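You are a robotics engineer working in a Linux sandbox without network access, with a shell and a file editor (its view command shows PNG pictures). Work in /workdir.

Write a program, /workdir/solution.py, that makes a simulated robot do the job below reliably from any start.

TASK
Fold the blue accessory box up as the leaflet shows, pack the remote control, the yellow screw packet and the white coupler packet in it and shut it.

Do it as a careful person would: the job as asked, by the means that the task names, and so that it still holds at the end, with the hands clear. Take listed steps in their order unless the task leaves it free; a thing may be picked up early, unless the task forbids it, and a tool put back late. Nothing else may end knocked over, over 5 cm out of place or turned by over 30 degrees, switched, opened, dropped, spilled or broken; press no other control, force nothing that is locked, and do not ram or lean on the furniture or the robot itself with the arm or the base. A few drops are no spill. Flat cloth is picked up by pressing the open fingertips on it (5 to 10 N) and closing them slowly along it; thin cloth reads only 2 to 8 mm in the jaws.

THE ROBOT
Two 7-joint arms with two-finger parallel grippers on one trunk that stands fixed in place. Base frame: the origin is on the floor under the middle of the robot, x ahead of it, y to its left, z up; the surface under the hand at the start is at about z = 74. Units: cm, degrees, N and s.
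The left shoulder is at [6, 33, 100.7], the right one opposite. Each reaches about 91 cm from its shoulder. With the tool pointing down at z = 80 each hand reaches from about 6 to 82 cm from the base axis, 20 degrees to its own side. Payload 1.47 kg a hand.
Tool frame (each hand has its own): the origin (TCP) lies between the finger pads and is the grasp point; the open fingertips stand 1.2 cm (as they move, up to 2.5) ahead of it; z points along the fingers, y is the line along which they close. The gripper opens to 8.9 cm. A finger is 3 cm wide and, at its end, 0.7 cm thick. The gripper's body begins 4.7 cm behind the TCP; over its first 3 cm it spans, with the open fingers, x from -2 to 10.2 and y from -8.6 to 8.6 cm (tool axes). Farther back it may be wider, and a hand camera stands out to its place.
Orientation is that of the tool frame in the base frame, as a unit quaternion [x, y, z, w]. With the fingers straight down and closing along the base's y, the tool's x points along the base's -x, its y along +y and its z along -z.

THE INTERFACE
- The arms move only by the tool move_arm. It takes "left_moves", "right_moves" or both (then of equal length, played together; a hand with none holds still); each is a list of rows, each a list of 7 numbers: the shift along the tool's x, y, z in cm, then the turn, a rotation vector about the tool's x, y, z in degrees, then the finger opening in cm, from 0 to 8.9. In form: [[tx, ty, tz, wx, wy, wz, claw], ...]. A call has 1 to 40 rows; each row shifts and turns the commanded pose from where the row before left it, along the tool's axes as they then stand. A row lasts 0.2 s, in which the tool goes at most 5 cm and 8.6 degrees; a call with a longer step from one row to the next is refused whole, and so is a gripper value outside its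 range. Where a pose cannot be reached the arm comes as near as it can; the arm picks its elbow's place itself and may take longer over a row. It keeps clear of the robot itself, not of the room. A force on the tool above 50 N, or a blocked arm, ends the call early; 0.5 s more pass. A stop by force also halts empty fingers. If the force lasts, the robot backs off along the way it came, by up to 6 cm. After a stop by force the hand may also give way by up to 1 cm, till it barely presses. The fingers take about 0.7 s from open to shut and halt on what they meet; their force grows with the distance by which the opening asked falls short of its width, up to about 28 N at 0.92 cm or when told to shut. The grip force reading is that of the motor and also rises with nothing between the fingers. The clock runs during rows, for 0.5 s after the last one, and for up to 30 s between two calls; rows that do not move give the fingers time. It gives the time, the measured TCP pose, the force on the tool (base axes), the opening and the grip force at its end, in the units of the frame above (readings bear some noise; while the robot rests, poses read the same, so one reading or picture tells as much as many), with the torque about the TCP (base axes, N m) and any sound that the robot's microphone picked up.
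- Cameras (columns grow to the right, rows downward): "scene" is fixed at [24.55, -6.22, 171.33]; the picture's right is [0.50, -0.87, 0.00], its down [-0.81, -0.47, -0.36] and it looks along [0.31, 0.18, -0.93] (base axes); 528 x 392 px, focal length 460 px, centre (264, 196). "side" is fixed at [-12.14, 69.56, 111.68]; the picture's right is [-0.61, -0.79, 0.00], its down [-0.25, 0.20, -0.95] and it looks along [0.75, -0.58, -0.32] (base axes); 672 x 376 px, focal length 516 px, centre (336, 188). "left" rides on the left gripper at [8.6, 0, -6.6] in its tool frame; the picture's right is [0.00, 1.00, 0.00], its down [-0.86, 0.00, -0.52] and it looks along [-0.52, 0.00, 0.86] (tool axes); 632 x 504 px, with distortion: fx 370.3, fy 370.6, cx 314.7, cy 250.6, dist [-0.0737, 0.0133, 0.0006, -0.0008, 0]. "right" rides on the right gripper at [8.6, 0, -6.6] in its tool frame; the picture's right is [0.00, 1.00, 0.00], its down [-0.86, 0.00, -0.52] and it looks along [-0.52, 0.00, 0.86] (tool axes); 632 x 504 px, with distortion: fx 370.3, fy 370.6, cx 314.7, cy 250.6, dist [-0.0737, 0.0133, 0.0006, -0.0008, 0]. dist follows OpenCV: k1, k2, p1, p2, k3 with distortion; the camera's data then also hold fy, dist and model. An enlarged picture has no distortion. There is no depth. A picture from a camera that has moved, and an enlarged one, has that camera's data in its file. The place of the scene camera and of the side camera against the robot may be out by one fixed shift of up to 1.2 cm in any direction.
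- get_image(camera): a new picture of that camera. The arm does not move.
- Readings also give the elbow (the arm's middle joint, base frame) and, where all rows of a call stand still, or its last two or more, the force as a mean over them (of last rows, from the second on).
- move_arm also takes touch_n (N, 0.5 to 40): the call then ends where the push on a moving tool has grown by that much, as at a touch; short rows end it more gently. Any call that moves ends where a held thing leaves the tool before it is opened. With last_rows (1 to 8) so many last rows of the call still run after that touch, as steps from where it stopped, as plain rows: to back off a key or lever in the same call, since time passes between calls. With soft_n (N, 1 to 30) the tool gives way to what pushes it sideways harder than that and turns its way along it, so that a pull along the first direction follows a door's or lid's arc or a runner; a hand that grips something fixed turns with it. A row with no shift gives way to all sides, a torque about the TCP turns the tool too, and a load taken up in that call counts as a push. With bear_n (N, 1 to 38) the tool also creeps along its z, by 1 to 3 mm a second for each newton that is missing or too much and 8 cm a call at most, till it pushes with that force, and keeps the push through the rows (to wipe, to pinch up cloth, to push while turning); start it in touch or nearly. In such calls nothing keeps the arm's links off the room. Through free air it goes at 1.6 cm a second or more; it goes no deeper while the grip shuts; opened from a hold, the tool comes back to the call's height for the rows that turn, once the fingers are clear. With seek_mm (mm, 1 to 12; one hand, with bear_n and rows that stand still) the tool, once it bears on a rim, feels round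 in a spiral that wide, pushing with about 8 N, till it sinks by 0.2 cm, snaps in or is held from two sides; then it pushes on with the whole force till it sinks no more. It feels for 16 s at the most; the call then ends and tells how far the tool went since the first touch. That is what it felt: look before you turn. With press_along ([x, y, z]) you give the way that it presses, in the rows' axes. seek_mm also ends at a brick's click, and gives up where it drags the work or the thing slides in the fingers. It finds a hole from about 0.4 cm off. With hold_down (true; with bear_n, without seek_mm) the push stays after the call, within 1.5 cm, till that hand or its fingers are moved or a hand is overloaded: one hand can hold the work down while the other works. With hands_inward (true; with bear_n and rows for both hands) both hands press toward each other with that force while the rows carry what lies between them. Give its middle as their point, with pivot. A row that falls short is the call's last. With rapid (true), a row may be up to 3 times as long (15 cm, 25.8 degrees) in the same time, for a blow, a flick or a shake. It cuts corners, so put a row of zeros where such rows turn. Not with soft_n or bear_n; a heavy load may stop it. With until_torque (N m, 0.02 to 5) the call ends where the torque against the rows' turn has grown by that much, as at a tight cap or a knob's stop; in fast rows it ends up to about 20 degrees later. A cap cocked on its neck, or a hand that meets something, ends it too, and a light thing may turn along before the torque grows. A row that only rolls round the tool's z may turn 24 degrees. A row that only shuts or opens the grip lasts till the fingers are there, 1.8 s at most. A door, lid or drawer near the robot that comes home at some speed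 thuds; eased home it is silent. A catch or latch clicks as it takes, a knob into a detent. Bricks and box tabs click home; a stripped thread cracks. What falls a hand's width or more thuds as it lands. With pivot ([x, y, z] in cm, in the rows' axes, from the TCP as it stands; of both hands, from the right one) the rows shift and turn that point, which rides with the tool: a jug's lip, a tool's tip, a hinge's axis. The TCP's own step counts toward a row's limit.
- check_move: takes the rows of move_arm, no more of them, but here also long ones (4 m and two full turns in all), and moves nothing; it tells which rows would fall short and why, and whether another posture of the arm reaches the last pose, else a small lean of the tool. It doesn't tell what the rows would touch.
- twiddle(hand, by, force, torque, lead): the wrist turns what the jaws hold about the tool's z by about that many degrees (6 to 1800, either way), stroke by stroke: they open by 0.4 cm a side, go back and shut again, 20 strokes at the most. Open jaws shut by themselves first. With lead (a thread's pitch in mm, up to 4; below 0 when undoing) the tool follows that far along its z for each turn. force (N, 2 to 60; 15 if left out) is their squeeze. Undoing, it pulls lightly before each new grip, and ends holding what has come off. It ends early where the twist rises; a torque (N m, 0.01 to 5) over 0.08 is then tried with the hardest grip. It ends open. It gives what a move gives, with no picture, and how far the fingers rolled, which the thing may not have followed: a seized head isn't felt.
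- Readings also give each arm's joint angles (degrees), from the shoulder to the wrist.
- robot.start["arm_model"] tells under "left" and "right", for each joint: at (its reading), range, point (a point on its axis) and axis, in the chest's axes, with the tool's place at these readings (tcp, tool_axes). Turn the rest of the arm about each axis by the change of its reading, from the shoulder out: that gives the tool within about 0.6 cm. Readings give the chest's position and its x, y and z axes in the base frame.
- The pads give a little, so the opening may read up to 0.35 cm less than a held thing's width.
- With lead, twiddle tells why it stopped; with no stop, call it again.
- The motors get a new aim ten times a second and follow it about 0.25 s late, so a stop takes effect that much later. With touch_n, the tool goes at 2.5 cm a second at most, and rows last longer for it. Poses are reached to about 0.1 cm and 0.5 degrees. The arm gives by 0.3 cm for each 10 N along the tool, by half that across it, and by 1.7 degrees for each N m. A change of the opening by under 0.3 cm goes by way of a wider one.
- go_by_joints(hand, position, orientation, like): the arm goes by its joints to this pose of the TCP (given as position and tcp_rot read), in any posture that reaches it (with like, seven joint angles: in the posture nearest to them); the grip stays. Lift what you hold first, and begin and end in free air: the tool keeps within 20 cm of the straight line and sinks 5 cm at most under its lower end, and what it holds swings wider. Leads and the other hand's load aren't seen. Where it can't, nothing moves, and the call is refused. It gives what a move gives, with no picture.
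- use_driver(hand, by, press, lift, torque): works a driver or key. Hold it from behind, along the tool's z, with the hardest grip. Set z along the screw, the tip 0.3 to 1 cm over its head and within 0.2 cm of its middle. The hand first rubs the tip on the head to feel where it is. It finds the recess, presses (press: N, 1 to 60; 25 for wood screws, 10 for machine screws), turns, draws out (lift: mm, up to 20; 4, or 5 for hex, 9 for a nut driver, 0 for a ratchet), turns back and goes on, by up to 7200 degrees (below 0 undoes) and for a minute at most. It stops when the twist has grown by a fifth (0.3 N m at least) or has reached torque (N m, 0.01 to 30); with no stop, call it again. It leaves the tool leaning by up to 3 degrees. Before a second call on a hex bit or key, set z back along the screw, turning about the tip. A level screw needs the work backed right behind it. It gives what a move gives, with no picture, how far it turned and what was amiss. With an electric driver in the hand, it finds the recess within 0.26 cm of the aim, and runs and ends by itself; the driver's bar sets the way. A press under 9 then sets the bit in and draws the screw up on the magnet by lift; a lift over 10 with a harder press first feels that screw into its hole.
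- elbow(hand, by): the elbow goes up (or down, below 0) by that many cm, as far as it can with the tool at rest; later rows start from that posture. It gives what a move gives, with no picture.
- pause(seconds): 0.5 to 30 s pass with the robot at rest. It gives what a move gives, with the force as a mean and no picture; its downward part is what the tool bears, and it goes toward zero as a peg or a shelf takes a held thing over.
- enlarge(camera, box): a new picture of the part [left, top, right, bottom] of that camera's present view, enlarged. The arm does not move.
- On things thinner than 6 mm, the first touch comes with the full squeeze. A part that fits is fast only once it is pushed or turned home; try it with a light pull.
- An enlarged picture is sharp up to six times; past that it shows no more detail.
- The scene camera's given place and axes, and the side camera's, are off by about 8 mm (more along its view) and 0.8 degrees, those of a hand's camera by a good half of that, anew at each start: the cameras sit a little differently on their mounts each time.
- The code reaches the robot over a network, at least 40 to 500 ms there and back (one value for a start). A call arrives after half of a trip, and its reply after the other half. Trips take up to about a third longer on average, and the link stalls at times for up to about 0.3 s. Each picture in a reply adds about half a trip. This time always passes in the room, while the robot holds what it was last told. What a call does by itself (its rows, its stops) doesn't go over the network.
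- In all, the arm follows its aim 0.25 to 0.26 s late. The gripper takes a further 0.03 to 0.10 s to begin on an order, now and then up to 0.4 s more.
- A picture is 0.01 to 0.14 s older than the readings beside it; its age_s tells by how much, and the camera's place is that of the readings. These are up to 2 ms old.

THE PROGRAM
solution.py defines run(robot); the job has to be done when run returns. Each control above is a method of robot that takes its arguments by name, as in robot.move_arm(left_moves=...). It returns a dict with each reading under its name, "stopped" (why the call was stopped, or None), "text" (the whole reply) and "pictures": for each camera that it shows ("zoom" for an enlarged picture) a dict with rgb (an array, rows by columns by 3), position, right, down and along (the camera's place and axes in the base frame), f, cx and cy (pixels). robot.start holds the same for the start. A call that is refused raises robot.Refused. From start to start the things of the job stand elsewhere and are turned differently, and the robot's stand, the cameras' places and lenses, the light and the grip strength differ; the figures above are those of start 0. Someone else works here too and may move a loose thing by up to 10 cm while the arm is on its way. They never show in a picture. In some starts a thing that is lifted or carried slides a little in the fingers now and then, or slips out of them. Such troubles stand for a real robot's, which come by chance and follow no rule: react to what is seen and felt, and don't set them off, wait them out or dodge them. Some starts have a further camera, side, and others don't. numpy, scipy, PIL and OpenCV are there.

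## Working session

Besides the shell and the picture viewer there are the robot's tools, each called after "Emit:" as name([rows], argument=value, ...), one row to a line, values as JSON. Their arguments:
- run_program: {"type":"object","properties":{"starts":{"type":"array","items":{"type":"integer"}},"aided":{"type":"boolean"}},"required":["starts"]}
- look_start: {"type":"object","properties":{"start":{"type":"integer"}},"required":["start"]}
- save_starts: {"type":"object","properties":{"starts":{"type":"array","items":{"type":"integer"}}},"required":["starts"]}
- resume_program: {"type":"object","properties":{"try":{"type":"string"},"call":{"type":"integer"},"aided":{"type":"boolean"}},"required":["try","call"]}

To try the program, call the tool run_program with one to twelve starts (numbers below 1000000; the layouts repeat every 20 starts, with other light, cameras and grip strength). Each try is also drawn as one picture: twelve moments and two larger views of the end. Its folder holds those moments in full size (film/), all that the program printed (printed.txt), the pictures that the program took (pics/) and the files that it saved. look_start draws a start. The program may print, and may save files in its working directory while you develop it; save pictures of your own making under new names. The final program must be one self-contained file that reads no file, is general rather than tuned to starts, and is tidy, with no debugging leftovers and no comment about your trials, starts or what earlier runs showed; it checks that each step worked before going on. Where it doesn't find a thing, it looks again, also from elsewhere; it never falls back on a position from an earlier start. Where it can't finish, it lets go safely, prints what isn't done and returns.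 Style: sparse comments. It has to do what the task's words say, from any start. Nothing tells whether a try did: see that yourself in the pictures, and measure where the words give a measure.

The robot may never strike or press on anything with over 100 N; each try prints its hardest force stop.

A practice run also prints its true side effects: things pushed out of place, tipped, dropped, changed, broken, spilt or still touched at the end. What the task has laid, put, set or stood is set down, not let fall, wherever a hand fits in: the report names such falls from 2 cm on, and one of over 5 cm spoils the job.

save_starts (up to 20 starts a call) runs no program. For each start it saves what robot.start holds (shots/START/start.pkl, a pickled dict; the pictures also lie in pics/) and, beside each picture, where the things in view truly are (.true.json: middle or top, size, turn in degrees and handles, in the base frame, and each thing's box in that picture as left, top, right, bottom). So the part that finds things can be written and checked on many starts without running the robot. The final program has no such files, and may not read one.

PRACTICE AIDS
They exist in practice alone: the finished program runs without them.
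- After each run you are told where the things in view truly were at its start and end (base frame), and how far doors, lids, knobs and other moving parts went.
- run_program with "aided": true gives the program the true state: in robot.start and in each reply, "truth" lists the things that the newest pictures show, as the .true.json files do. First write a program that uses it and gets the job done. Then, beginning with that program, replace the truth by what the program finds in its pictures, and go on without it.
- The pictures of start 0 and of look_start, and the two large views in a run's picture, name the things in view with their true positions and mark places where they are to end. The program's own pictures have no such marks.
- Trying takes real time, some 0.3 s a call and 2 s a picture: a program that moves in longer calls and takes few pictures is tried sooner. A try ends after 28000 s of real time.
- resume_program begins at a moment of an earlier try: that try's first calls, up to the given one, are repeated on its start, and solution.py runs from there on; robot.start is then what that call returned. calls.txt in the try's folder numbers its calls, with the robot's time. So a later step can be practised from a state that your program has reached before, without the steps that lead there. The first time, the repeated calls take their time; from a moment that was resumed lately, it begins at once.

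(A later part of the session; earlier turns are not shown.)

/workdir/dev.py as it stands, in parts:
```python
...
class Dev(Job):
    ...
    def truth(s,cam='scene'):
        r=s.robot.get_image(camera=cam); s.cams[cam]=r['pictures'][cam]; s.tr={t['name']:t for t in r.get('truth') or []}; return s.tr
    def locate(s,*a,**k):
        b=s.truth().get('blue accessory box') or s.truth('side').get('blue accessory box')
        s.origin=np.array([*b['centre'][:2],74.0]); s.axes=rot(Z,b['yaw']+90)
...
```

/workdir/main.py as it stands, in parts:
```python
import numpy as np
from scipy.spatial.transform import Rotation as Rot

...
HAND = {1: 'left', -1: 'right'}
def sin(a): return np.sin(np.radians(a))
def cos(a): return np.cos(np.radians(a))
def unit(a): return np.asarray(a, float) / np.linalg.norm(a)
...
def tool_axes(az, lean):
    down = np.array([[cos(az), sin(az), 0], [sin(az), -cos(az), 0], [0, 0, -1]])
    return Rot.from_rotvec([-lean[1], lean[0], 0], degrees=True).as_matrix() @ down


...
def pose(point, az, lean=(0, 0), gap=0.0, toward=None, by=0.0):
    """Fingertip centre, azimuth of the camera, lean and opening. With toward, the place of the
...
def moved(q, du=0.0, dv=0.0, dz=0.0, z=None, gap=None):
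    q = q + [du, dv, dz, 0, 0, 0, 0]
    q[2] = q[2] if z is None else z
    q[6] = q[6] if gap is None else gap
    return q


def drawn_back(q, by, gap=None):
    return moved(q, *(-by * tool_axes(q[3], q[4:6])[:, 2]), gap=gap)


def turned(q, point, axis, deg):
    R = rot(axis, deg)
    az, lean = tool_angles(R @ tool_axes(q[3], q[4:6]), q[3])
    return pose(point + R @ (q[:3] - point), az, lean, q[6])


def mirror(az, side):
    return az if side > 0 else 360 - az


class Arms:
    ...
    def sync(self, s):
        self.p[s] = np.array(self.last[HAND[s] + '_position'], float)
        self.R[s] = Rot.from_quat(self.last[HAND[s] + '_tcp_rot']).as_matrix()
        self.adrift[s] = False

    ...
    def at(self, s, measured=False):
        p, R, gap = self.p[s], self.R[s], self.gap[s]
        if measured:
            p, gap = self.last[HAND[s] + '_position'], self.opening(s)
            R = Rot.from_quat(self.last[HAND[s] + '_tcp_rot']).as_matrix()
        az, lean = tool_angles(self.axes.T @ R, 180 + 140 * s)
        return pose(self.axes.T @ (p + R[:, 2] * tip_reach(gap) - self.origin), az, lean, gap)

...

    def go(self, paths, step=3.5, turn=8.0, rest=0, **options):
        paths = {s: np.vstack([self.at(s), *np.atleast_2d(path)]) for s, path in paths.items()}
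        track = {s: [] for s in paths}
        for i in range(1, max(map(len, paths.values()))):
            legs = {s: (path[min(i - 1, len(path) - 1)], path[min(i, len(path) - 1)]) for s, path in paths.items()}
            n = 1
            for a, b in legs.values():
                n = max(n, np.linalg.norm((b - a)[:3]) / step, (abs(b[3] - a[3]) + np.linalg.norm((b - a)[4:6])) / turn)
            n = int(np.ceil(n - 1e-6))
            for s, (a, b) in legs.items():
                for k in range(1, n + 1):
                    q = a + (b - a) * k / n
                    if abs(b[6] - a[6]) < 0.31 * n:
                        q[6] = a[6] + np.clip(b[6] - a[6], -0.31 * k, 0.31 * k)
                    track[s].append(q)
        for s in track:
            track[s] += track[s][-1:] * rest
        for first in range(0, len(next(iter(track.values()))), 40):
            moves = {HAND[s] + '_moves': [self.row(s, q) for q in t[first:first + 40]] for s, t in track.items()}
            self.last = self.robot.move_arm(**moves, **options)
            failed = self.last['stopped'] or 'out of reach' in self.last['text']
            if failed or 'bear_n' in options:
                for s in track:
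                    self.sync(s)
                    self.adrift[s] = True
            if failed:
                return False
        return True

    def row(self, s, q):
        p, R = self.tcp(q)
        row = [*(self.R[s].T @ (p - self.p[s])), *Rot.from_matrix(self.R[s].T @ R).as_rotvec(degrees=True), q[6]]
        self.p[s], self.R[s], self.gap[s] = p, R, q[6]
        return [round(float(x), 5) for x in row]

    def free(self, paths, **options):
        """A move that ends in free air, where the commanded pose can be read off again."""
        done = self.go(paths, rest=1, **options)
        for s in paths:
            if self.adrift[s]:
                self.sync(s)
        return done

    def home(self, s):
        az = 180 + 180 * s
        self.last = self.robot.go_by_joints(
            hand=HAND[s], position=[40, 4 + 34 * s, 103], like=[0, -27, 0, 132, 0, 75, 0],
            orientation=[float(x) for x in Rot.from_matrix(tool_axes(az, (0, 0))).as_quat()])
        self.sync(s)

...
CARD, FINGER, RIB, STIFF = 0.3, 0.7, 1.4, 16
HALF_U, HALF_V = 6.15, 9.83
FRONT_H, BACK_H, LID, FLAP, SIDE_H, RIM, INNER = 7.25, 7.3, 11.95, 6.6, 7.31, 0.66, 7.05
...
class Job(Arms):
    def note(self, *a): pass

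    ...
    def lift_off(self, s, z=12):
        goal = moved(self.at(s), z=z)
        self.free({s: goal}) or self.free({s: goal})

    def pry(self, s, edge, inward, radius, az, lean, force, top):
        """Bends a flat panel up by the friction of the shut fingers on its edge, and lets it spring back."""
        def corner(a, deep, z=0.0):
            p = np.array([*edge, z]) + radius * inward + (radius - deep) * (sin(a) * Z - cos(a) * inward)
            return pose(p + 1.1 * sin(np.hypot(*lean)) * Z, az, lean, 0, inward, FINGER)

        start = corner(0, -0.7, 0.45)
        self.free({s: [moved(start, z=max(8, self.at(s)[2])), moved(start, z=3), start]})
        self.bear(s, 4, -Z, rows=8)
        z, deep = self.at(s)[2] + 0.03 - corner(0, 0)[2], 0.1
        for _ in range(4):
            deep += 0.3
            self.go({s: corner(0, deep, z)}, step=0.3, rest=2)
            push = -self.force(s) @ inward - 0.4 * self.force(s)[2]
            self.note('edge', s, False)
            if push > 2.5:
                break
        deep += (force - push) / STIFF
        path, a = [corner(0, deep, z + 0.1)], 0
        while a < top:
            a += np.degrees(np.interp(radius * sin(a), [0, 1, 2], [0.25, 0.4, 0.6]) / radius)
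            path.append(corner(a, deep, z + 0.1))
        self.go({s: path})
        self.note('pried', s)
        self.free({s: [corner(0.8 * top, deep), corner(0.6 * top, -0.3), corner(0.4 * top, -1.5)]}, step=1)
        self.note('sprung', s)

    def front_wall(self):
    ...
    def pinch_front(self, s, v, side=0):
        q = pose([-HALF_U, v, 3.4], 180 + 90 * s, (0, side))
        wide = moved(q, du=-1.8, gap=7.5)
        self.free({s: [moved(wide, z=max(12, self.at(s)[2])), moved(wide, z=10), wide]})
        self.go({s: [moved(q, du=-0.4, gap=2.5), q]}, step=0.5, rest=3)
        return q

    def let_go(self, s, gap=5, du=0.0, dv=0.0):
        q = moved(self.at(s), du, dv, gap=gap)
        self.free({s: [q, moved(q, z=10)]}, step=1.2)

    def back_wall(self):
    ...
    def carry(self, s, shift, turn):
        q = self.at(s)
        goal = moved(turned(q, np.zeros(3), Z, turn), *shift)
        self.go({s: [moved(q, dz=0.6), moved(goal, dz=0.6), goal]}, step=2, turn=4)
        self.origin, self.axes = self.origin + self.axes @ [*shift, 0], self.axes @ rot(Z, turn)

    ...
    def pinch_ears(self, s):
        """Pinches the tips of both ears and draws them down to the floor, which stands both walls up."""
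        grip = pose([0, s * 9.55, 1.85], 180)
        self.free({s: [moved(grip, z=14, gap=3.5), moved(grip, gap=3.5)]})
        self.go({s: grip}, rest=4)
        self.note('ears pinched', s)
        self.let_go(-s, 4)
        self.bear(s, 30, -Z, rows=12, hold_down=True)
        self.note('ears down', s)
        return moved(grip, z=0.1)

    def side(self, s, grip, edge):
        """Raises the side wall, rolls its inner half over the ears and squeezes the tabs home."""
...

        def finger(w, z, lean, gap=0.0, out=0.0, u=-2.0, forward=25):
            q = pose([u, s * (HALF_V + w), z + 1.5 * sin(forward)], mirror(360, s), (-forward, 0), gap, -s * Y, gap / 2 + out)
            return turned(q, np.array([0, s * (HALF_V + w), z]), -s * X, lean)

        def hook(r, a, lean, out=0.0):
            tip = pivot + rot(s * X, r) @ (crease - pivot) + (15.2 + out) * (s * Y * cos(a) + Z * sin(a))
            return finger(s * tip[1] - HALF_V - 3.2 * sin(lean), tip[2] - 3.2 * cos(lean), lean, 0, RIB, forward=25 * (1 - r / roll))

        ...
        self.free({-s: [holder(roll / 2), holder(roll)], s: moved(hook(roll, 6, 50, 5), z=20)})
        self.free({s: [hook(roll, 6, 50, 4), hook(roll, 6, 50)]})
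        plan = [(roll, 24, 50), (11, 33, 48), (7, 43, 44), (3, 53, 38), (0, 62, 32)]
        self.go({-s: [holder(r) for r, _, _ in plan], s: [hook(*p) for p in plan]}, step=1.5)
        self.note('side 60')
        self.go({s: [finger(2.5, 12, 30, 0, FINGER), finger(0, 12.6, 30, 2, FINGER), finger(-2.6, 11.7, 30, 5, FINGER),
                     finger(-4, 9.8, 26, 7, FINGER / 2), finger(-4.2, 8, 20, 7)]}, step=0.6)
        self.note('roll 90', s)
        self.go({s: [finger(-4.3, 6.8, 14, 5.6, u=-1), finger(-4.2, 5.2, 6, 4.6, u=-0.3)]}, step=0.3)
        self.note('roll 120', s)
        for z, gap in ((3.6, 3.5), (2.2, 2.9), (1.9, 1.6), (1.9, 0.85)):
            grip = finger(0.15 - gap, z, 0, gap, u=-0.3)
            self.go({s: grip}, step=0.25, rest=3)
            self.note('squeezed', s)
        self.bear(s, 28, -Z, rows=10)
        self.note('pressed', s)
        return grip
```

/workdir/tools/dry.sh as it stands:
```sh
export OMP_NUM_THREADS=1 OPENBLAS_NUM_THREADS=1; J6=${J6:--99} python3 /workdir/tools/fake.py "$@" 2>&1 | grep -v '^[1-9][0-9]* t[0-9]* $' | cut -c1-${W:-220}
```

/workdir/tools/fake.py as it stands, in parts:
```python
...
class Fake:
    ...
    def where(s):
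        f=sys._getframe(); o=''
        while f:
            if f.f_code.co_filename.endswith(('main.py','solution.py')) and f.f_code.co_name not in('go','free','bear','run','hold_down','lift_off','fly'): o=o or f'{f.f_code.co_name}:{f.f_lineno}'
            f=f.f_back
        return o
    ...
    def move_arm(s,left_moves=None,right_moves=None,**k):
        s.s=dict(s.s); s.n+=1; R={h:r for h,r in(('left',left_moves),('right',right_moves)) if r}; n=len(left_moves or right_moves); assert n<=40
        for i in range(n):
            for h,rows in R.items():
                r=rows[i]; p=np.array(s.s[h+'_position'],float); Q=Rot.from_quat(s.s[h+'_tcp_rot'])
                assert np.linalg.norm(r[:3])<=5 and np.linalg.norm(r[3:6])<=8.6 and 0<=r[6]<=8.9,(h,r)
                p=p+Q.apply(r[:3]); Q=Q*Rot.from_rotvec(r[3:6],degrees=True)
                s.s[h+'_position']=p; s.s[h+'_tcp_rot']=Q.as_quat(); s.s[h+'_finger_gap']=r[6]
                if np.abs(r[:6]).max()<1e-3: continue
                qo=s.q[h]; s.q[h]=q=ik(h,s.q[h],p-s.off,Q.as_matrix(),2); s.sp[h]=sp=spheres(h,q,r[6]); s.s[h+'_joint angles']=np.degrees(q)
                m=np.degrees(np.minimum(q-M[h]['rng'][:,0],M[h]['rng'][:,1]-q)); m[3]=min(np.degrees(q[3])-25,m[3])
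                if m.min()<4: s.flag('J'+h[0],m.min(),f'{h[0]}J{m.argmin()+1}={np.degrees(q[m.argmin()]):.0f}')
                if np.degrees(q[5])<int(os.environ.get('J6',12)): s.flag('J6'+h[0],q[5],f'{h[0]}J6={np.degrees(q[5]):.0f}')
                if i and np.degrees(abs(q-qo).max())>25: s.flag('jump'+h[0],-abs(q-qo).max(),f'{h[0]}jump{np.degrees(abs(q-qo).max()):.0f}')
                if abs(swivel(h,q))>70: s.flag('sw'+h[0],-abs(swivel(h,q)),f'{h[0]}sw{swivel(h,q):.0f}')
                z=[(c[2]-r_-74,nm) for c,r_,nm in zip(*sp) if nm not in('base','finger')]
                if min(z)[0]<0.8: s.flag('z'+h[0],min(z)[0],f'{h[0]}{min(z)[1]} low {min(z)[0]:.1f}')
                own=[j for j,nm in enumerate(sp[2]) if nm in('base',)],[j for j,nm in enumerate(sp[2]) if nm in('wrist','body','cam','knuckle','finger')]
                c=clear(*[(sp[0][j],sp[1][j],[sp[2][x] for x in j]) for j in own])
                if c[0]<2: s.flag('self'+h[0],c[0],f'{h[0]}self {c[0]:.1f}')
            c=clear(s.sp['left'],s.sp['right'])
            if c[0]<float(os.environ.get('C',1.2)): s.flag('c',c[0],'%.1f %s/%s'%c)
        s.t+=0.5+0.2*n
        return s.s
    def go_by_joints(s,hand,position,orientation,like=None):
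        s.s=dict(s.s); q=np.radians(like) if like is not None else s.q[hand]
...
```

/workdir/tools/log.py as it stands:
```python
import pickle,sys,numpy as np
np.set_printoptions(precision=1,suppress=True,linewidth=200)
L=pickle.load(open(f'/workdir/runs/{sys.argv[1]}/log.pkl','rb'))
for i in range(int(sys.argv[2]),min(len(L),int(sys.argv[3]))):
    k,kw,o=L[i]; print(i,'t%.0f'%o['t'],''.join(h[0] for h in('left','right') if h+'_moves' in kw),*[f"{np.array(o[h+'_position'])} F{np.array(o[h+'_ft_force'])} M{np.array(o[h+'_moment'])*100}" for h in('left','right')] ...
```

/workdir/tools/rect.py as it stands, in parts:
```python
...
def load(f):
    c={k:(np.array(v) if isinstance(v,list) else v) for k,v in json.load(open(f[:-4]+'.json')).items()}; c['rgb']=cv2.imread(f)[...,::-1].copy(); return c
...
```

```bash
cd /workdir; python3 - <<'E'
s=open('main.py').read()
s=s.replace("import numpy as np\n","import re\n\nimport numpy as np\n",1)
a=s.index("        for first in range(0, len(next"); b=s.index("    def row(")
s=s[:a]+'''        first = 0
        while first < len(track[next(iter(track))]):
            moves = {HAND[s] + '_moves': [self.row(s, q) for q in t[first:first + 40]] for s, t in track.items()}
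            self.last = self.robot.move_arm(**moves, **options)
            stop = self.last['stopped'] or ''
            failed = stop or 'out of reach' in self.last['text']
            if failed or 'bear_n' in options:
                for s in track:
                    self.sync(s)
                    self.adrift[s] = True
            # Card that springs off a finger counts as a lost thing, too.
            if 'left the tool' in stop and not holding:
                first += max(1, int((re.findall(r'row (\\d+)', stop) or [40])[0]) - 1)
            elif failed:
                return False
            else:
                first += 40
        return True

'''+s[b:]
s=s.replace("def go(self, paths, step=3.5, turn=8.0, rest=0, **options):","def go(self, paths, step=3.5, turn=8.0, rest=0, holding=False, **options):")
s=s.replace("grip = pose([0, s * 9.55, 1.85], 180)","grip = pose([0.3, s * 9.55, 1.8], 180)")
s=s.replace('''        self.note('pressed', s)
        return grip
''','''        self.note('pressed', s)
        grip = moved(self.at(s), dz=0.6, gap=0)
        self.free({s: grip})
        return grip

    def stow(self, centre, az, width, v, hold):
        """Carries a thing that lies at centre along az into the box, and sets it down along the box's depth."""
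        away = (centre - self.axes.T @ ([6, -33, 0] - self.origin))[:2]
        lean = -unit(away) * np.clip(2.1 * (np.linalg.norm(away) - 68), 0, 22)
        along = np.array([cos(az), sin(az)])
        pitch, bank = lean @ along, abs(lean @ [along[1], -along[0]])
        hold = hold + 1.5 * sin(abs(pitch))
        grip = pose([*centre[:2], centre[2] + hold + width / 2 * sin(bank)], az, lean, width + 2)
        self.free({-1: [moved(self.at(-1), z=max(self.at(-1)[2], 14)), moved(grip, z=14), moved(grip, z=5), grip]})
        self.go({-1: moved(grip, gap=width - 1)}, rest=3)
        self.note('gripped', -1)
        spot = pose([0.35, v, CARD + hold], 180, (-pitch, 0), width - 1)
        self.go({-1: [moved(self.at(-1), z=14), moved(spot, du=-3, dv=-14, z=14), moved(spot, z=13), moved(spot, dz=1)]}, holding=True)
        self.go({-1: moved(spot, dz=0.05)}, step=0.4)
        self.note('down', -1)
        loose = moved(spot, dz=0.1, gap=width + 0.6)
        self.free({-1: [loose, moved(loose, z=4)]}, step=1)

    def shove(self, v, s, width):
        """Pushes a packet that lies at v aside to make room in the middle."""
        start = pose([0.35, v - s * (width / 2 + FINGER + 0.6), 1.2], 180)
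        end = pose([0.35, s * (7.7 - width - FINGER), 1.2], 180)
        self.free({-1: [moved(start, z=4), start, end, moved(end, dv=-0.5 * s), moved(end, dv=-0.5 * s, z=13)]}, step=1.5)

    def lid_hinge(self, stand):
        return np.array([HALF_U + BACK_H * cos(stand), 0, 0.15 + BACK_H * sin(stand)])

    def flap(self, s, stand):
        up = X * cos(stand) + Z * sin(stand)
        crease = self.lid_hinge(stand) + LID * up
        grip = turned(pose(crease + [0, s * 4.5, 4.2], 180 + 90 * s, (0, s * 80)), crease, Y, 90 - stand)
        self.free({s: [drawn_back(grip, 14, 6), moved(grip, gap=6)]})
        self.go({s: grip}, rest=3)
        self.note('flap held', s)
        self.go({s: [turned(grip, crease, -Y, a) for a in range(10, 111, 10)]}, rest=2)
        self.note('flap over', s)
        self.go({s: [turned(grip, crease, -Y, a) for a in range(100, 59, -10)]})
        self.free({s: [moved(self.at(s), gap=3), drawn_back(self.at(s), 14, 3)]})
        self.note('flap done', s)

    def wing(self, s, stand):
        """Pushes a wing round and squeezes it towards the lid, so far that it springs back to square."""
        crease = self.lid_hinge(stand) + 7 * (X * cos(stand) + Z * sin(stand)) + s * 8.7 * Y
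        az, lean = 180 + 90 * s, (0, s * 65)
        x = tool_axes(az, lean)[:, 0]

        def push(a, room=None, off=0.0):
            out = X * cos(a) + s * Y * sin(a)
            p = crease + 4.3 * (s * Y * cos(a) - X * sin(a)) + (0.15 + off) * out
            p += (FINGER * max(0, cos(a)) * X + 1.5 * abs(x[1]) * s * Y)
            gap = 0 if room is None else crease[0] + 0.15 + room - p[0]
            return pose(p + gap / 2 * X, az, lean, gap)

        start = push(0, off=2)
        self.free({s: [drawn_back(start, 10), start]})
        self.go({s: [push(a) for a in range(0, 91, 15)]}, step=1.2)
        self.note('wing 90', s)
        self.go({s: [push(90, 1.2), push(105, 1.2), push(120, 1), push(135, 0.5), push(150, 0), push(162, 0)]}, step=0.7, rest=5)
        self.note('wing over', s)
        self.free({s: [push(135, 0.5), push(110, 1.2), push(90, 1.2), drawn_back(push(90, 1.2), 10)]}, step=2)
        self.note('wing done', s)

    def shut(self, s, stand):
        """One finger takes the lid down, the other curls the flap in behind the front wall."""
        hinge = self.lid_hinge(stand) + s * 2 * Y

        def ray(a):
            return Z * cos(a) - X * sin(a)

        def claw(tilt, bend, d, room=0.0):
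            lean, corner = 0.35 * max(tilt, 0), hinge + LID * ray(tilt)
            front = corner + d * ray(tilt + bend) + 0.15 * ray(tilt + bend - 90)
            back = corner + 0.15 * ray(tilt - 90)
            back = back + ray(tilt) * ((front - back) @ ray(lean)) / cos(tilt - lean) + room * X
            return pose((front + back) / 2, 180 + 90 * s, (-lean, 0), np.linalg.norm(back - front))

        def press(tilt, gap):
            return pose(hinge + 8.5 * ray(tilt) + 0.15 * ray(tilt - 90), 180 + 90 * s, (-23, 0), gap, X, gap / 2)

        tilt = stand - 90
        start = claw(tilt, 112, 4.5, 1.5)
        self.free({s: [moved(start, dv=12 * s, dz=10), moved(start, dz=10), moved(start, dz=5)]})
        self.go({s: [start, claw(tilt, 112, 4.5)]}, step=1)
        self.note('claw', s)
        for tilts in ((5, 13, 20), (26, 32, 38, 44), (50, 55), (60, 64, 68)):
            self.go({s: [claw(a, 112, np.interp(a, [0, 50], [4.5, 3.5])) for a in tilts]}, step=0.8)
            self.note('lid', s)
        self.go({s: [press(68, 7)] + [press(a, 7) for a in (74, 80, 86, 91)]}, step=0.8, rest=2)
        self.note('lid down', s)
        self.free({s: [moved(self.at(s), du=-0.5, dz=2), moved(self.at(s), du=-1, z=20)]})
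        self.note('lid free', s)
''')
open('main.py','w').write(s)
E
cat >> dev.py <<'E'
    def thing(s,name):
        t=s.truth().get(name) or s.truth('right').get(name) or s.truth('side')[name]
        c=s.axes.T@(np.array([*t['centre'][:2],t['foot_top_z'][0]])-s.origin)
        return c,(t['yaw']+90-np.degrees(np.arctan2(s.axes[1,0],s.axes[0,0]))-40)%180+40,t['size'][0]
    def goods(s):
        T={**s.truth('side'),**s.truth('right'),**s.truth('left'),**s.truth()}
        print('   goods',' '.join(f"{n[:3]}{(s.axes.T@(T[n]['centre']-s.origin)).round(1)} y{T[n]['yaw']+90-np.degrees(np.arctan2(s.axes[1,0],s.axes[0,0])):.0f} t{T[n]['tilt']}" for n in('remote control','yellow screw packet','white coupler packet') if n in T))
E
cat > solution.py <<'E'
import sys,os; sys.path.insert(0,'/workdir')
from dev import *
def run(robot):
    j=Dev(robot,114); j.more=['side']
    if os.environ.get('FAKE'):
        j.home(1); j.home(-1); j.locate(); j.front_wall(); j.back_wall(); j.carry(1,(5,-3),-6); j.home(-1); g=j.pinch_ears(-1); j.home(1); j.side(1,g,17.3); j.locate=lambda:0
    j.locate(); j.gap[-1]=0
    grip=moved(j.at(1),dz=0.6,gap=0); j.free({1:grip}); j.let_go(-1,3); j.home(-1); j.note('right free')
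    grip=j.side(-1,grip,10); j.let_go(-1,3); j.home(-1); j.carry(1,(-4,6),0); j.let_go(1,3); j.home(1); j.note('built'); j.locate()
    for name,s in(('yellow screw packet',1),('white coupler packet',-1),('remote control',0)):
        c,az,w=j.thing(name); j.stow(c,az,w,2.4*s,0.35 if s else 0.7)
        if s: j.shove(2.4*s,s,w)
        else: j.lift_off(-1,13)
        j.goods()
    j.home(-1); j.locate()
E
sh tools/dry.sh 0
```

```text
0 t239 side:338 rJ5=175; side:341 rJ5=173; stow:361 rJ7=-175; stow:362 rJ7=-175; stow:365 rJ7=-175
```

```bash
cd /workdir; python3 - <<'E'
s=open('main.py').read()
a=s.index("        away = (centre"); b=s.index("        self.free({-1: [moved(self.at(-1), z=max")
s=s[:a]+'''        away = (centre - self.axes.T @ ([6, -33, 0] - self.origin))[:2]
        along, across = np.array([cos(az), sin(az)]), np.array([-sin(az), cos(az)])
        bank = np.clip(2.2 * (np.linalg.norm(away - 12 * along) - 67), 0, 15) * np.sign(away @ across)
        hold = hold + 1.5 * sin(25)
        grip = pose([*centre[:2], centre[2] + hold + width / 2 * sin(abs(bank))], az, -25 * along - bank * across, width + 2)
'''+s[b:]
s=s.replace("spot = pose([0.35, v, CARD + hold], 180, (-pitch, 0), width - 1)","spot = pose([0.35, v, CARD + hold], 0, (-25, 0), width - 1)")
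s=s.replace("FINGER + 0.6), 1.2], 180)","FINGER + 0.6), 1.4], 0, (-25, 0))").replace("- FINGER), 1.2], 180)","- FINGER), 1.4], 0, (-25, 0))")
open('main.py','w').write(s)
s=open('dev.py').read()
s=s.replace("-40)%180+40,t['size'][0]","+50)%180-50,t['size'][0]")
open('dev.py','w').write(s)
s=open('tools/fake.py').read()
s=s.replace("        s.t+=0.5+0.2*n\n","        s.t+=0.5+0.2*n\n        if os.environ.get('V'): print(s.where(),*[h[0]+str(np.degrees(s.q[h]).round().astype(int)) for h in R],file=sys.stderr)\n")
open('tools/fake.py','w').write(s)
E
V=1 sh tools/dry.sh 0 | tail -42
```

```text
side:341 l[ 24  -3   5 162  46  -6 -22]
side:345 l[-56  -8  82 164  13  -6   9]
side:345 l[-83  -8 106 164   5 -10  14]
side:345 l[-90  -7 111 165   2 -11  15]
side:345 l[-91  -7 111 165   2 -11  15]
side:347 l[-91  -7 111 165   2 -11  15]
side:350 l[-80  -6 101 165   6 -10  11]
 l[-65  -6  88 165  12  -8   7]
let_go:240 r[  43   16    1  114    0   50 -131]
side:333 l[-74  11  70 164 -38 -13  31] r[ 20 -24 -17 152  54  56 -25]
side:334 r[ 31   8 -17 150  90  49 -60]
side:336 l[-66  -7  82 165 -15  -8  28] r[ 39  -2   6 140 151  -2 -93]
side:338 r[  80   22  -29  116  173  -15 -109]
side:341 r[  76   35  -24   98  169  -33 -108]
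side:345 r[  75   41  -22   92  167  -39 -106]
side:345 r[  74   42  -21   93  165  -37 -104]
side:345 r[  74   41  -20   95  164  -36 -103]
side:345 r[  74   40  -20   96  163  -35 -103]
side:347 r[  74   40  -20   96  163  -35 -103]
side:350 r[  73   40  -20   96  163  -36 -103]
let_go:240 r[  71   33  -17   94  162  -44 -105]
carry:274 l[-21  -9  21 173 -26 -11  23]
let_go:240 l[ 17 -28 -17 172 -30  12  23]
stow:360 r[ 24  29  -3 120 -35   7  48]
stow:361 r[ 24  29  -3 121 -35   7  47]
stow:364 r[ 57  41   9  92 -43  45  99]
stow:365 r[ 58  42   7  92 -43  44  99]
stow:368 r[ 59  40   7  93 -40  46  97]
shove:374 r[ 63  30   3  92 -32  53  88]
stow:360 r[ 25  27  -9 127  -4   2  14]
stow:361 r[ 25  27  -9 127  -4   2  14]
stow:364 r[ 64  34  -3 106 -38  37  97]
stow:365 r[ 65  35  -4 106 -38  35  97]
stow:368 r[ 66  32  -4 106 -35  38  94]
shove:374 r[ 70  23  -8 104 -28  47  86]
stow:360 r[ 45  33 -15 116 -15  10  40]
stow:361 r[ 45  32 -15 116 -14  10  39]
stow:364 r[ 75  38 -14 101 -26  36  89]
stow:365 r[ 76  39 -15 101 -25  35  89]
stow:368 r[ 77  36 -16 101 -23  37  87]
 r[ 77  28 -16  98 -21  48  82]
0 t235 side:338 rJ5=175; side:341 rJ5=173
```

```bash
cd /workdir; python3 -c "
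import pickle
print(pickle.load(open('shots/0/start.pkl','rb'))['arm_model']['right']['range'])
L=pickle.load(open('runs/039_start0/log.pkl','rb'))
for k,kw,o in L[-14:]: print(o['left_joint angles'])
"; V=1 sh tools/dry.sh 0 | grep side: | head -9
```

```text
[[-175.0, 175.0], [-116.0, 118.0], [-175.0, 175.0], [-3.0, 181.0], [-175.0, 175.0], [-95.0, 178.0], [-175.0, 175.0]]
[6.5, 20.0, -11.1, 138.0, 83.4, 57.5, -63.7]
[-6.8, 12.5, -23.8, 134.0, 58.6, 73.4, -58.3]
[-2.4, -26.5, -4.9, 131.8, -2.2, 74.5, -6.3]
[-7.5, 10.2, -30.1, 115.1, 39.4, 95.2, -53.4]
[-5.7, 21.5, -24.3, 126.3, 48.9, 77.7, -65.4]
[4.5, -18.1, -14.5, 160.3, 63.4, 34.1, -60.0]
[22.1, -10.6, -1.0, 159.8, 87.0, 9.7, -62.5]
[7.6, -3.9, 21.1, 162.3, 44.1, -5.5, -18.3]
[-51.0, -7.8, 77.3, 164.0, 17.8, -5.9, 6.0]
[-58.5, -7.2, 83.7, 163.9, 15.3, -6.9, 7.5]
[-85.0, -7.7, 107.5, 164.3, 6.4, -10.2, 14.0]
[-90.4, -7.5, 111.4, 164.5, 3.7, -11.4, 14.8]
[-102.6, -8.7, 121.8, 163.8, -2.3, -12.1, 19.5]
[-21.4, -20.2, 48.0, 162.6, 33.3, 9.2, -8.4]
side:333 l[ -2  11 -36 114  40  96 -55] r[  27   20   15  129   15   21 -148]
side:334 l[  2  23 -32 126  51  80 -67]
side:336 l[ 16 -19 -26 160  59  32 -58] r[  42   27    3  117   -2   36 -129]
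side:338 l[ 37 -11 -16 160  85   8 -63]
side:341 l[ 24  -3   5 162  46  -6 -22]
side:345 l[-56  -8  82 164  13  -6   9]
side:345 l[-83  -8 106 164   5 -10  14]
side:345 l[-90  -7 111 165   2 -11  15]
side:345 l[-91  -7 111 165   2 -11  15]
```

```bash
cd /workdir; python3 - <<'E'
s=open('main.py').read()
s=s.replace("u=-2.0, forward=25):","u=-2.3, forward=12):").replace("forward=25 * (1 - r / roll)","forward=12 * (1 - r / roll)")
s=s.replace("finger(-4.3, 6.8, 14, 5.6, u=-1), finger(-4.2, 5.2, 6, 4.6, u=-0.3)]","finger(-4.3, 6.8, 14, 5.6), finger(-4.2, 5.2, 6, 4.6)]")
s=s.replace("grip = finger(0.15 - gap, z, 0, gap, u=-0.3)","grip = finger(0.15 - gap, z, 0, gap)")
s=s.replace("((3.6, 3.5), (2.2, 2.9), (1.9, 1.6), (1.9, 0.85))","((3.6, 3.5), (2.2, 2.9), (1.6, 1.6), (1.6, 0.85))")
open('main.py','w').write(s)
E
V=1 sh tools/dry.sh 0 | grep -E "side:|carry|^0" 
```

```text
carry:274 l[  76   -5  -56  155   35   27 -107]
side:333 l[ -1  11 -36 115  40  96 -55] r[  27   20   15  129   15   21 -148]
side:334 l[  2  23 -32 126  51  80 -68]
side:336 l[ 16 -12 -28 151  43  44 -46] r[  41   27    3  117   -2   36 -129]
side:338 l[ 29  -9 -16 157  43  23 -30]
side:341 l[ 22  -7  -3 159  10  15   5]
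side:345 l[ 17  -4   1 158 -10  15  23]
side:345 l[ 18  -1  -1 158 -13  12  24]
side:345 l[ 18   0  -2 158 -13  10  23]
side:345 l[ 18   0  -3 159 -12  10  22]
side:347 l[ 18   0  -3 159 -12  10  22]
side:350 l[ 19  -1  -3 159 -12  11  22]
side:333 l[ 30  -3 -16 157  48  16 -34] r[ 20 -25 -17 153  54  56 -25]
side:334 r[ 31   8 -17 150  90  49 -61]
side:336 l[ 23  -3  -7 159 -12  13  22] r[ 45  -6  -2 151  75  11 -19]
side:338 r[ 62  10 -12 141  26   7  32]
side:341 r[ 78  17 -28 130   3  23  54]
side:345 r[ 81  21 -31 126   1  29  57]
side:345 r[ 81  23 -31 127   3  27  55]
side:345 r[ 82  23 -32 128   4  26  55]
side:345 r[ 82  23 -32 129   4  25  54]
side:347 r[ 82  23 -32 129   4  25  54]
side:350 r[ 83  22 -33 129   4  26  54]
carry:274 l[ 18 -11 -14 168 -13  12  12]
0 t234 
```

Emit:
resume_program(try="039_start0", call=114, aided=true)

```text
start 0: the program ran to its end; ended at 330 s after 89 calls; force stops 0; side effects: none; picture: runs/040_start0/film.png
truly, at the start (base frame, cm): blue accessory box middle [38.7, 15.6, 74.1], turned -89.0 degrees; remote control middle [59.8, -2.4, 75.8], turned -82.0 degrees; blue accessory box inside top [39.1, 15.6, 74.3], turned -89.0 degrees; yellow screw packet middle [60.9, -9.7, 75.8], turned -82.0 degrees; white coupler packet middle [62.0, -17.1, 75.8], turned -82.0 degrees; blue accessory box left outer wall middle [38.4, 29.1, 74.1], turned to 0.0 degrees (shut 90.0, open 0.0); blue accessory box back wall middle [48.5, 15.8, 74.1], turned to -0.0 degrees (shut 90.0, open 0.0); blue accessory box left back ear middle [48.1, 28.1, 74.1], turned to 0.0 degrees (shut 90.0, open 0.0); blue accessory box left wall top middle [38.3, 33.1, 74.1], turned to 0.0 degrees (shut 90.0, open 0.0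); blue accessory box front wall middle [28.9, 15.4, 74.1], turned to 0.0 degrees (shut 90.0, open 0.0); blue accessory box left front ear middle [28.7, 27.7, 74.1], turned to -0.0 degrees (shut 90.0, open 0.0); blue accessory box left inner wall middle [38.2, 37.0, 74.1], turned to 0.0 degrees (shut 90.0, open 0.0); blue accessory box lid middle [58.1, 16.0, 74.1], turned to -0.0 degrees (shut 90.0, open 0.0); blue accessory box right inner wall middle [39.1, -5.8, 74.1], turned to 0.0 degrees (shut 90.0, open 0.0); blue accessory box left lid wing middle [57.9, 27.5, 74.1], turned to 0.0 degrees (shut 90.0, open 0.0); red t-shirt middle [37.0, -37.0, 77.3]
truly, at the end (base frame, cm): blue accessory box middle [59.3, 38.9, 74.1], turned -167.0 degrees; remote control middle [46.1, 20.6, 74.8], turned -117.0 degrees; yellow screw packet middle [49.0, 25.4, 74.8], turned -124.0 degrees; white coupler packet middle [43.8, 15.5, 74.8], turned -115.0 degrees; blue accessory box right lid wing middle [49.2, 31.8, 87.3], turned to 10.4 degrees (shut 90.0, open 0.0); blue accessory box tuck flap middle [60.1, 35.2, 96.5], turned to -0.2 degrees (shut 90.0, open 0.0); blue accessory box right wall top middle [50.0, 36.8, 81.4], turned to 92.3 degrees (shut 90.0, open 0.0); blue accessory box lid middle [60.5, 33.8, 87.4], turned to 9.6 degrees (shut 90.0, open 0.0); red t-shirt middle [37.0, -37.0, 77.3]; blue accessory box right outer wall middle [49.7, 36.7, 77.8], turned to 89.6 degrees (shut 90.0, open 0.0); blue accessory box right inner wall middle [50.4, 36.9, 77.8], turned to 87.1 degrees (shut 90.0, open 0.0); grey washing basket middle [38.0, -37.6, 76.0], turned -90.0 degrees; blue accessory box front wall middle [58.0, 44.8, 77.8], turned to 90.8 degrees (shut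 90.0, open 0.0); blue accessory box back wall middle [60.7, 32.8, 77.8], turned to 89.8 degrees (shut 90.0, open 0.0); blue accessory box left lid wing middle [71.6, 36.3, 87.4], turned to -0.6 degrees (shut 90.0, open 0.0); blue accessory box left wall top middle [68.6, 40.9, 81.5], turned to 82.7 degrees (shut 90.0, open 0.0)
truly, parts that move: blue accessory box left outer wall turns from 90 (shut) to 0 (open) degrees: 0 at the start, -0.1 to 90.3 on the way, 89.7 at the end; blue accessory box back wall turns from 90 (shut) to 0 (open) degrees: -0 at the start, -0 to 89.8 on the way, 89.8 at the end; blue accessory box left back ear turns from 90 (shut) to 0 (open) degrees: 0 at the start, 0 to 163.4 on the way, 89.6 at the end; blue accessory box left wall top turns from 90 (shut) to 0 (open) degrees: 0 at the start, 0 to 84 on the way, 82.7 at the end; blue accessory box front wall turns from 90 (shut) to 0 (open) degrees: 0 at the start, 0 to 91.9 on the way, 90.8 at the end; blue accessory box left front ear turns from 90 (shut) to 0 (open) degrees: -0 at the start, -1.2 to 172 on the way, 89.6 at the end; blue accessory box left inner wall turns from 90 (shut) to 0 (open) degrees: 0 at the start, 0 to 110.7 on the way, 96.6 at the end; blue accessory box lid turns from 90 (shut) to 0 (open) degrees: -0 at the start, -0.5 to 9.6 on the way, 9.6 at the end
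 t1
[126] roll 90: r[-2.51 -9.02  7.29] F[ 0.9 -1.5  1.9] g7.0 liw=96 riw=12 low=90 row=90 fw=91 lwt=84 rwt=75 lbe=90 rbe=90 lfe=90 rfe=90 box[0.2 0.1 0.5] y0 t0
[129] roll 120: r[-2.5  -7.86  5.55] F[-0.1 -0.7  3.5] g4.7 liw=96 riw=20 low=90 row=90 fw=91 lwt=84 rwt=99 lbe=90 rbe=90 lfe=90 rfe=90 box[0.2 0.1 0.3] y0 t1
[132] squeezed: r[-2.55 -8.12  4.14] F[0.2 1.  2.2] g3.5 liw=96 riw=44 low=90 row=90 fw=91 lwt=84 rwt=99 lbe=90 rbe=90 lfe=90 rfe=90 box[0.3 0.1 0.4] y0 t1
   >> 135 stopped in row 6 (right hand): the held thing left the tool
[136] squeezed: r[-2.3  -8.42  2.67] F[-0.7  0.3  2.5] g2.9 liw=96 riw=60 low=90 row=90 fw=91 lwt=84 rwt=99 lbe=90 rbe=90 lfe=90 rfe=90 box[0.4 0.2 0.3] y1 t1
[139] squeezed: r[-2.25 -8.75  2.59] F[-1.4  2.3  8.1] g2.4 liw=96 riw=73 low=90 row=89 fw=91 lwt=84 rwt=92 lbe=90 rbe=90 lfe=90 rfe=90 box[0.4 0.1 0.3] y1 t1
[142] squeezed: r[-2.21 -8.96  2.6 ] F[-0.8  4.5  8.1] g2.1 liw=96 riw=82 low=90 row=89 fw=91 lwt=84 rwt=85 lbe=90 rbe=90 lfe=90 rfe=90 box[0.4 0.1 0.3] y1 t1
[145] pressed: r[-2.19 -8.93  2.59] F[-4.8 -2.6 26.6] g2.1 liw=96 riw=84 low=90 row=89 fw=91 lwt=84 rwt=84 lbe=90 rbe=90 lfe=90 rfe=90 box[0.4 0.1 0.3] y1 t1
   >> 149 heard: click, click
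[153] built: l[-2.48 18.79 26.48] F[-0.7 -0.7  0.1] g3.0 r[  3.41 -48.9   26.51] F[ 1.3  0.  -0.6] g3.0 liw=97 low=90 fw=91 lwt=83 lbe=90 lfe=90 box[4.9 2.1 0.1] y-21 t0
[159] gripped: r[ 26.67 -20.5    2.04] F[0.1 0.  0. ] g4.6 liw=97 low=90 row=90 lwt=83 rbe=90 lfe=90 box[0.  0.  0.1] y0 t0
[163] down: r[0.48 2.41 1.42] F[-1.   0.1 -0.9] g4.6 l=10 rlw=10 bw=90 riw=87 row=90 fw=91 rwt=92 lbe=90 rbe=90 rfe=90 box[ 4.1 22.1  0.1] y-51 t0
   goods rem[ 22.9 -13.7   1.8] y34 t0 yel[0.7 5.2 0.8] y-6 t0 whi[ 31.  -26.5   1.8] y34 t0
[174] gripped: r[ 30.95 -26.55   1.95] F[-0.  -0.2 -0. ] g4.1 l=10 rlw=10 riw=87 row=90 rwt=92 rbe=90 box[ 4.1 22.2  0.1] y-51 t0
[178] down: r[ 0.47 -2.22  1.39] F[-0.1  0.4  0.4] g4.1 l=10 rlw=10 bw=90 liw=97 riw=87 row=90 fw=91 lwt=83 rwt=92 rbe=90 box[ 4.1 22.2  0.1] y-51 t0
   goods rem[ 22.9 -13.7   1.8] y34 t0 yel[0.7 5.2 0.8] y-6 t0 whi[ 0.4 -5.4  0.8] y0 t0
[189] gripped: r[ 23.19 -13.68   2.17] F[ 0.1 -0.2  0. ] g4.0 l=10 rlw=10 bw=90 riw=87 row=90 fw=91 rwt=92 rbe=90 box[ 4.1 22.2  0.1] y-51 t0
[193] down: r[ 0.38 -0.03  1.73] F[ 0.5 -0.2 -0.1] g4.0 l=10 rlw=10 bw=90 liw=97 riw=87 low=90 row=90 fw=91 lwt=83 rwt=92 rbe=90 box[ 4.1 22.2  0.1] y-51 t0
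   goods rem[ 0.2 -0.   0.8] y-1 t0 yel[0.7 5.6 0.8] y-8 t0 whi[ 0.4 -5.6  0.8] y1 t0
```

```bash
cd /workdir; head -5 runs/040_start0/printed.txt | cut -c1-250; python3 tools/log.py 040_start0 8 24 | cut -c1-200; sed -n 140,156p runs/040_start0/calls.txt
```

```text
[118] right free: l[-0.39  9.63  1.88] F[-0.4 -0.4 -0.4] g0.9 r[ -0.52 -42.91  26.54] F[-0.4  0.1 -0.7] g3.0 bw=86 liw=96 low=90 fw=91 lwt=84 lbe=90 rbe=85 lfe=90 rfe=90 box[-0.1  0.1  0.2] y1 t0
[123] side 60: l[-0.06  9.59  2.42] F[-0.3 -0.2  0.3] g0.9 r[ -2.42 -16.57  10.42] F[ 0.2 -1.2 -0.1] g0.0 bw=86 liw=96 riw=6 low=90 row=56 fw=91 lwt=84 rwt=7 lbe=90 lfe=90 rfe=90 box[0.2 0.  0.9] y1 t1
[126] roll 90: r[-2.51 -9.02  7.29] F[ 0.9 -1.5  1.9] g7.0 liw=96 riw=12 low=90 row=90 fw=91 lwt=84 rwt=75 lbe=90 rbe=90 lfe=90 rfe=90 box[0.2 0.1 0.5] y0 t0
[129] roll 120: r[-2.5  -7.86  5.55] F[-0.1 -0.7  3.5] g4.7 liw=96 riw=20 low=90 row=90 fw=91 lwt=84 rwt=99 lbe=90 rbe=90 lfe=90 rfe=90 box[0.2 0.1 0.3] y0 t1
[132] squeezed: r[-2.55 -8.12  4.14] F[0.2 1.  2.2] g3.5 liw=96 riw=44 low=90 row=90 fw=91 lwt=84 rwt=99 lbe=90 rbe=90 lfe=90 rfe=90 box[0.3 0.1 0.4] y0 t1
8 t240 r [44.1 22.4 78.5] F[-0.1  1.  -0.1] M[ 43. -10.  -5.] [40.6  4.9 81.8] F[-0.2 -0.7  3.5] M[ 6.  4. -2.]
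9 t242 r [44.1 22.4 78.5] F[ 0.2 -0.7 -0.6] M[ 42. -10.   0.] [40.5  4.9 80.5] F[0.1 1.4 3.1] M[ 7. -2. -1.]
10 t245 r [44.1 22.4 78.5] F[ 0.3 -1.1 -0.8] M[ 3.  1. -7.] [40.5  4.6 79.6] F[-0.1 -0.3 -0.1] M[ 0.  1. -1.]
11 t246 r [44.1 22.4 78.5] F[-0.3  0.  -0.9] M[ 8.  2. 11.] [40.8  4.5 79.1] F[0.  2.2 1.6] M[ 5.  2. -5.]
12 t249 r [44.1 22.4 78.4] F[ 0.6 -2.   0. ] M[13.  1. 18.] [40.8  4.2 79. ] F[-0.8  2.8  7.8] M[46. 11. -8.]
13 t251 r [44.1 22.3 78.4] F[ 0.5 -2.5 -0.2] M[ 9.  1. 21.] [40.8  3.9 79. ] F[-0.2  4.2  7.4] M[59.  0. -4.]
14 t254 r [44.1 22.4 78.4] F[-0.1 -3.4 -0.3] M[13. 18. 25.] [40.8  4.  79. ] F[-5.8 -2.  27.9] M[28. 37.  5.]
15 t257 r [44.2 22.4 78.5] F[ 3.   0.6 -0.3] M[14. 12. 17.] [40.9  3.6 78.9] F[-1.7 -3.2 17.2] M[ 2. 22. 37.]
16 t260 r [44.1 22.4 78.5] F[-0.6 -0.8  0.3] M[7. 2. 2.] [40.7  3.4 85.5] F[ 0.2  0.1 -0.7] M[ 3. -2. -2.]
17 t262  [44.1 22.4 78.5] F[0.5 0.5 0.1] M[ 9.  4. -1.] [ 40. -30. 103.] F[ 0.2  0.1 -0.5] M[ 1. -4.  1.]
18 t265 l [40.8 28.8 78.6] F[ 0.   0.6 -1.2] M[3. 2. 0.] [ 40. -30. 103.] F[0.2 0.5 0.6] M[-2. -1.  0.]
19 t268 l [40.7 28.8 86.1] F[ 0.  -1.   0.4] M[-3.  1.  0.] [ 40. -30. 103.] F[ 0.4  0.1 -0.1] M[-3.  1. -2.]
20 t271  [ 40.   38.  102.9] F[-0.8 -0.6  0.1] M[ 2. -2. -1.] [ 40. -30. 103.] F[ 1.3 -0.1 -0.6] M[ 1.  1. -1.]
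21 t276 r [ 40.  38. 103.] F[ 0.7 -0.5 -0.3] M[ 1. -3. -1.] [60.1 -9.6 77.7] F[ 0.3  0.  -0.1] M[-4.  1.  2.]
22 t277 r [ 40.  38. 103.] F[ 0.1 -0.5 -0.3] M[ 5. -1.  4.] [59.9 -9.6 78.1] F[ 0.   0.5 -0.3] M[ 0. -1.  2.]
23 t283 r [ 40.1  38.  103. ] F[0.  0.1 0. ] M[-1. -2.  0.] [46.5 23.1 78.4] F[0.4 0.1 0.2] M[3. 2. 5.]
140 249.1 s get_image
141 249.3 s get_image
142 251.0 s move_arm
143 251.1 s get_image
144 251.3 s get_image
145 254.2 s move_arm
146 254.3 s get_image
147 254.5 s get_image
148 256.6 s move_arm
149 260.1 s move_arm
150 262.4 s go_by_joints
151 265.4 s move_arm
152 268.0 s move_arm
153 271.3 s go_by_joints
154 271.4 s get_image
155 271.7 s get_image
156 271.9 s get_image
```

View /workdir/runs/040_start0/film.png

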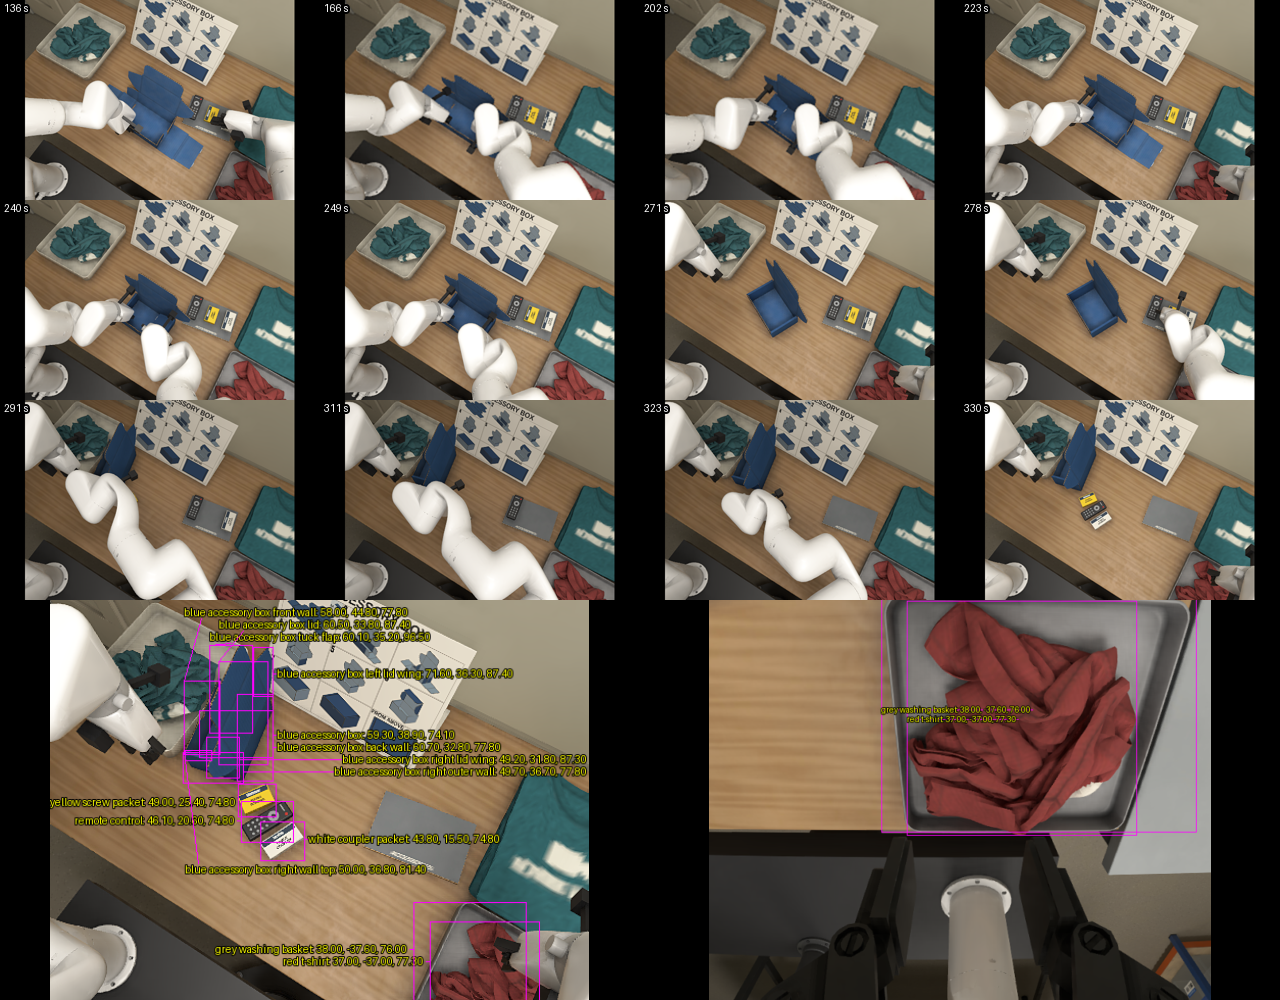

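```bash
cd /workdir
python3 - <<'E'
s=open('main.py').read()
s=s.replace("((3.6, 3.5), (2.2, 2.9), (1.6, 1.6), (1.6, 0.85))","((3.6, 3.6), (2, 3.5), (1.05, 3.3), (1.05, 0.85))")
s=s.replace('''    def pry(self''','''    def park(self, s):
        q = self.at(s)
        q = moved(q, z=max(q[2], 13))
        aside = moved(q, dv=s * max(0, 24 - s * q[1]))
        home = pose(self.axes.T @ ([40, 4 + 34 * s, 101.5] - self.origin), mirror(360, s), gap=q[6])
        self.free({s: [q, aside, home]}, step=4.5)
        self.home(s)

    def pry(self''')
s=s.replace("self.free({-1: [moved(self.at(-1), z=max(self.at(-1)[2], 14)), moved(grip, z=14), moved(grip, z=5), grip]})",
"""gate = pose([-3, -26, 14], 0, (-25, 0), grip[6])
        past = moved(grip, dv=min(0, -26 - grip[1]), z=14)
        self.free({-1: [moved(self.at(-1), z=14), gate, past, moved(grip, z=14), moved(grip, z=5), grip]})""")
s=s.replace("self.go({-1: [moved(self.at(-1), z=14), moved(spot, du=-3, dv=-14, z=14), moved(spot, z=13), moved(spot, dz=1)]}, holding=True)",
"""way = [moved(grip, z=14), past, gate, moved(spot, du=-1, z=13), moved(spot, z=10), moved(spot, dz=1)]
        self.go({-1: [moved(q, gap=width - 1) for q in way]}, holding=True)""")
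open('main.py','w').write(s)
E
cat > solution.py <<'E'
import sys,os; sys.path.insert(0,'/workdir')
from dev import *
def run(robot):
    j=Dev(robot,114); j.more=['side']; j.shots={'wing done':[('scene',(3,0,10),16)],'lid free':[('side',(0,0,5),14),('scene',(0,0,5),14)]}
    if os.environ.get('FAKE'):
        j.home(1); j.home(-1); j.locate(); j.front_wall(); j.back_wall(); j.carry(1,(5,-3),-6); j.home(-1); g=j.pinch_ears(-1); j.home(1); j.side(1,g,17.3); j.locate=lambda:0
    j.locate(); j.gap[-1]=0
    grip=moved(j.at(1),dz=0.6,gap=0); j.free({1:grip}); j.let_go(-1,3); j.park(-1)
    grip=j.side(-1,grip,10); j.let_go(-1,3); j.park(-1); j.carry(1,(-4,6),0); j.let_go(1,3); j.park(1); j.note('built'); j.locate()
    for name,s in(('yellow screw packet',1),('white coupler packet',-1),('remote control',0)):
        c,az,w=j.thing(name); j.stow(c,az,w,2.4*s,0.35 if s else 0.7)
        if s: j.shove(2.4*s,s,w)
        else: j.lift_off(-1,13)
        j.goods()
    j.park(-1); j.note('packed'); j.locate()
    j.pinch_front(1,4,20); j.flap(-1,88); j.wing(-1,88); j.park(-1); j.let_go(1); j.park(1)
    j.pinch_front(-1,-4,-20); j.wing(1,88); j.park(1); j.let_go(-1); j.park(-1); j.note('ready')
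    j.shut(1,88); j.park(1); j.note('end')
E
sh tools/dry.sh 0
```

```text
0 t381 flap:397 rJ7=-175; flap:397 rjump27; flap:397 rsw-99; flap:399 rJ5=175; flap:399 rsw-98; flap:400 rsw-73; wing:417 rsw-72; park:189 rsw-80; shut:450 lJ4=178; shut:452 lJ4=178
```

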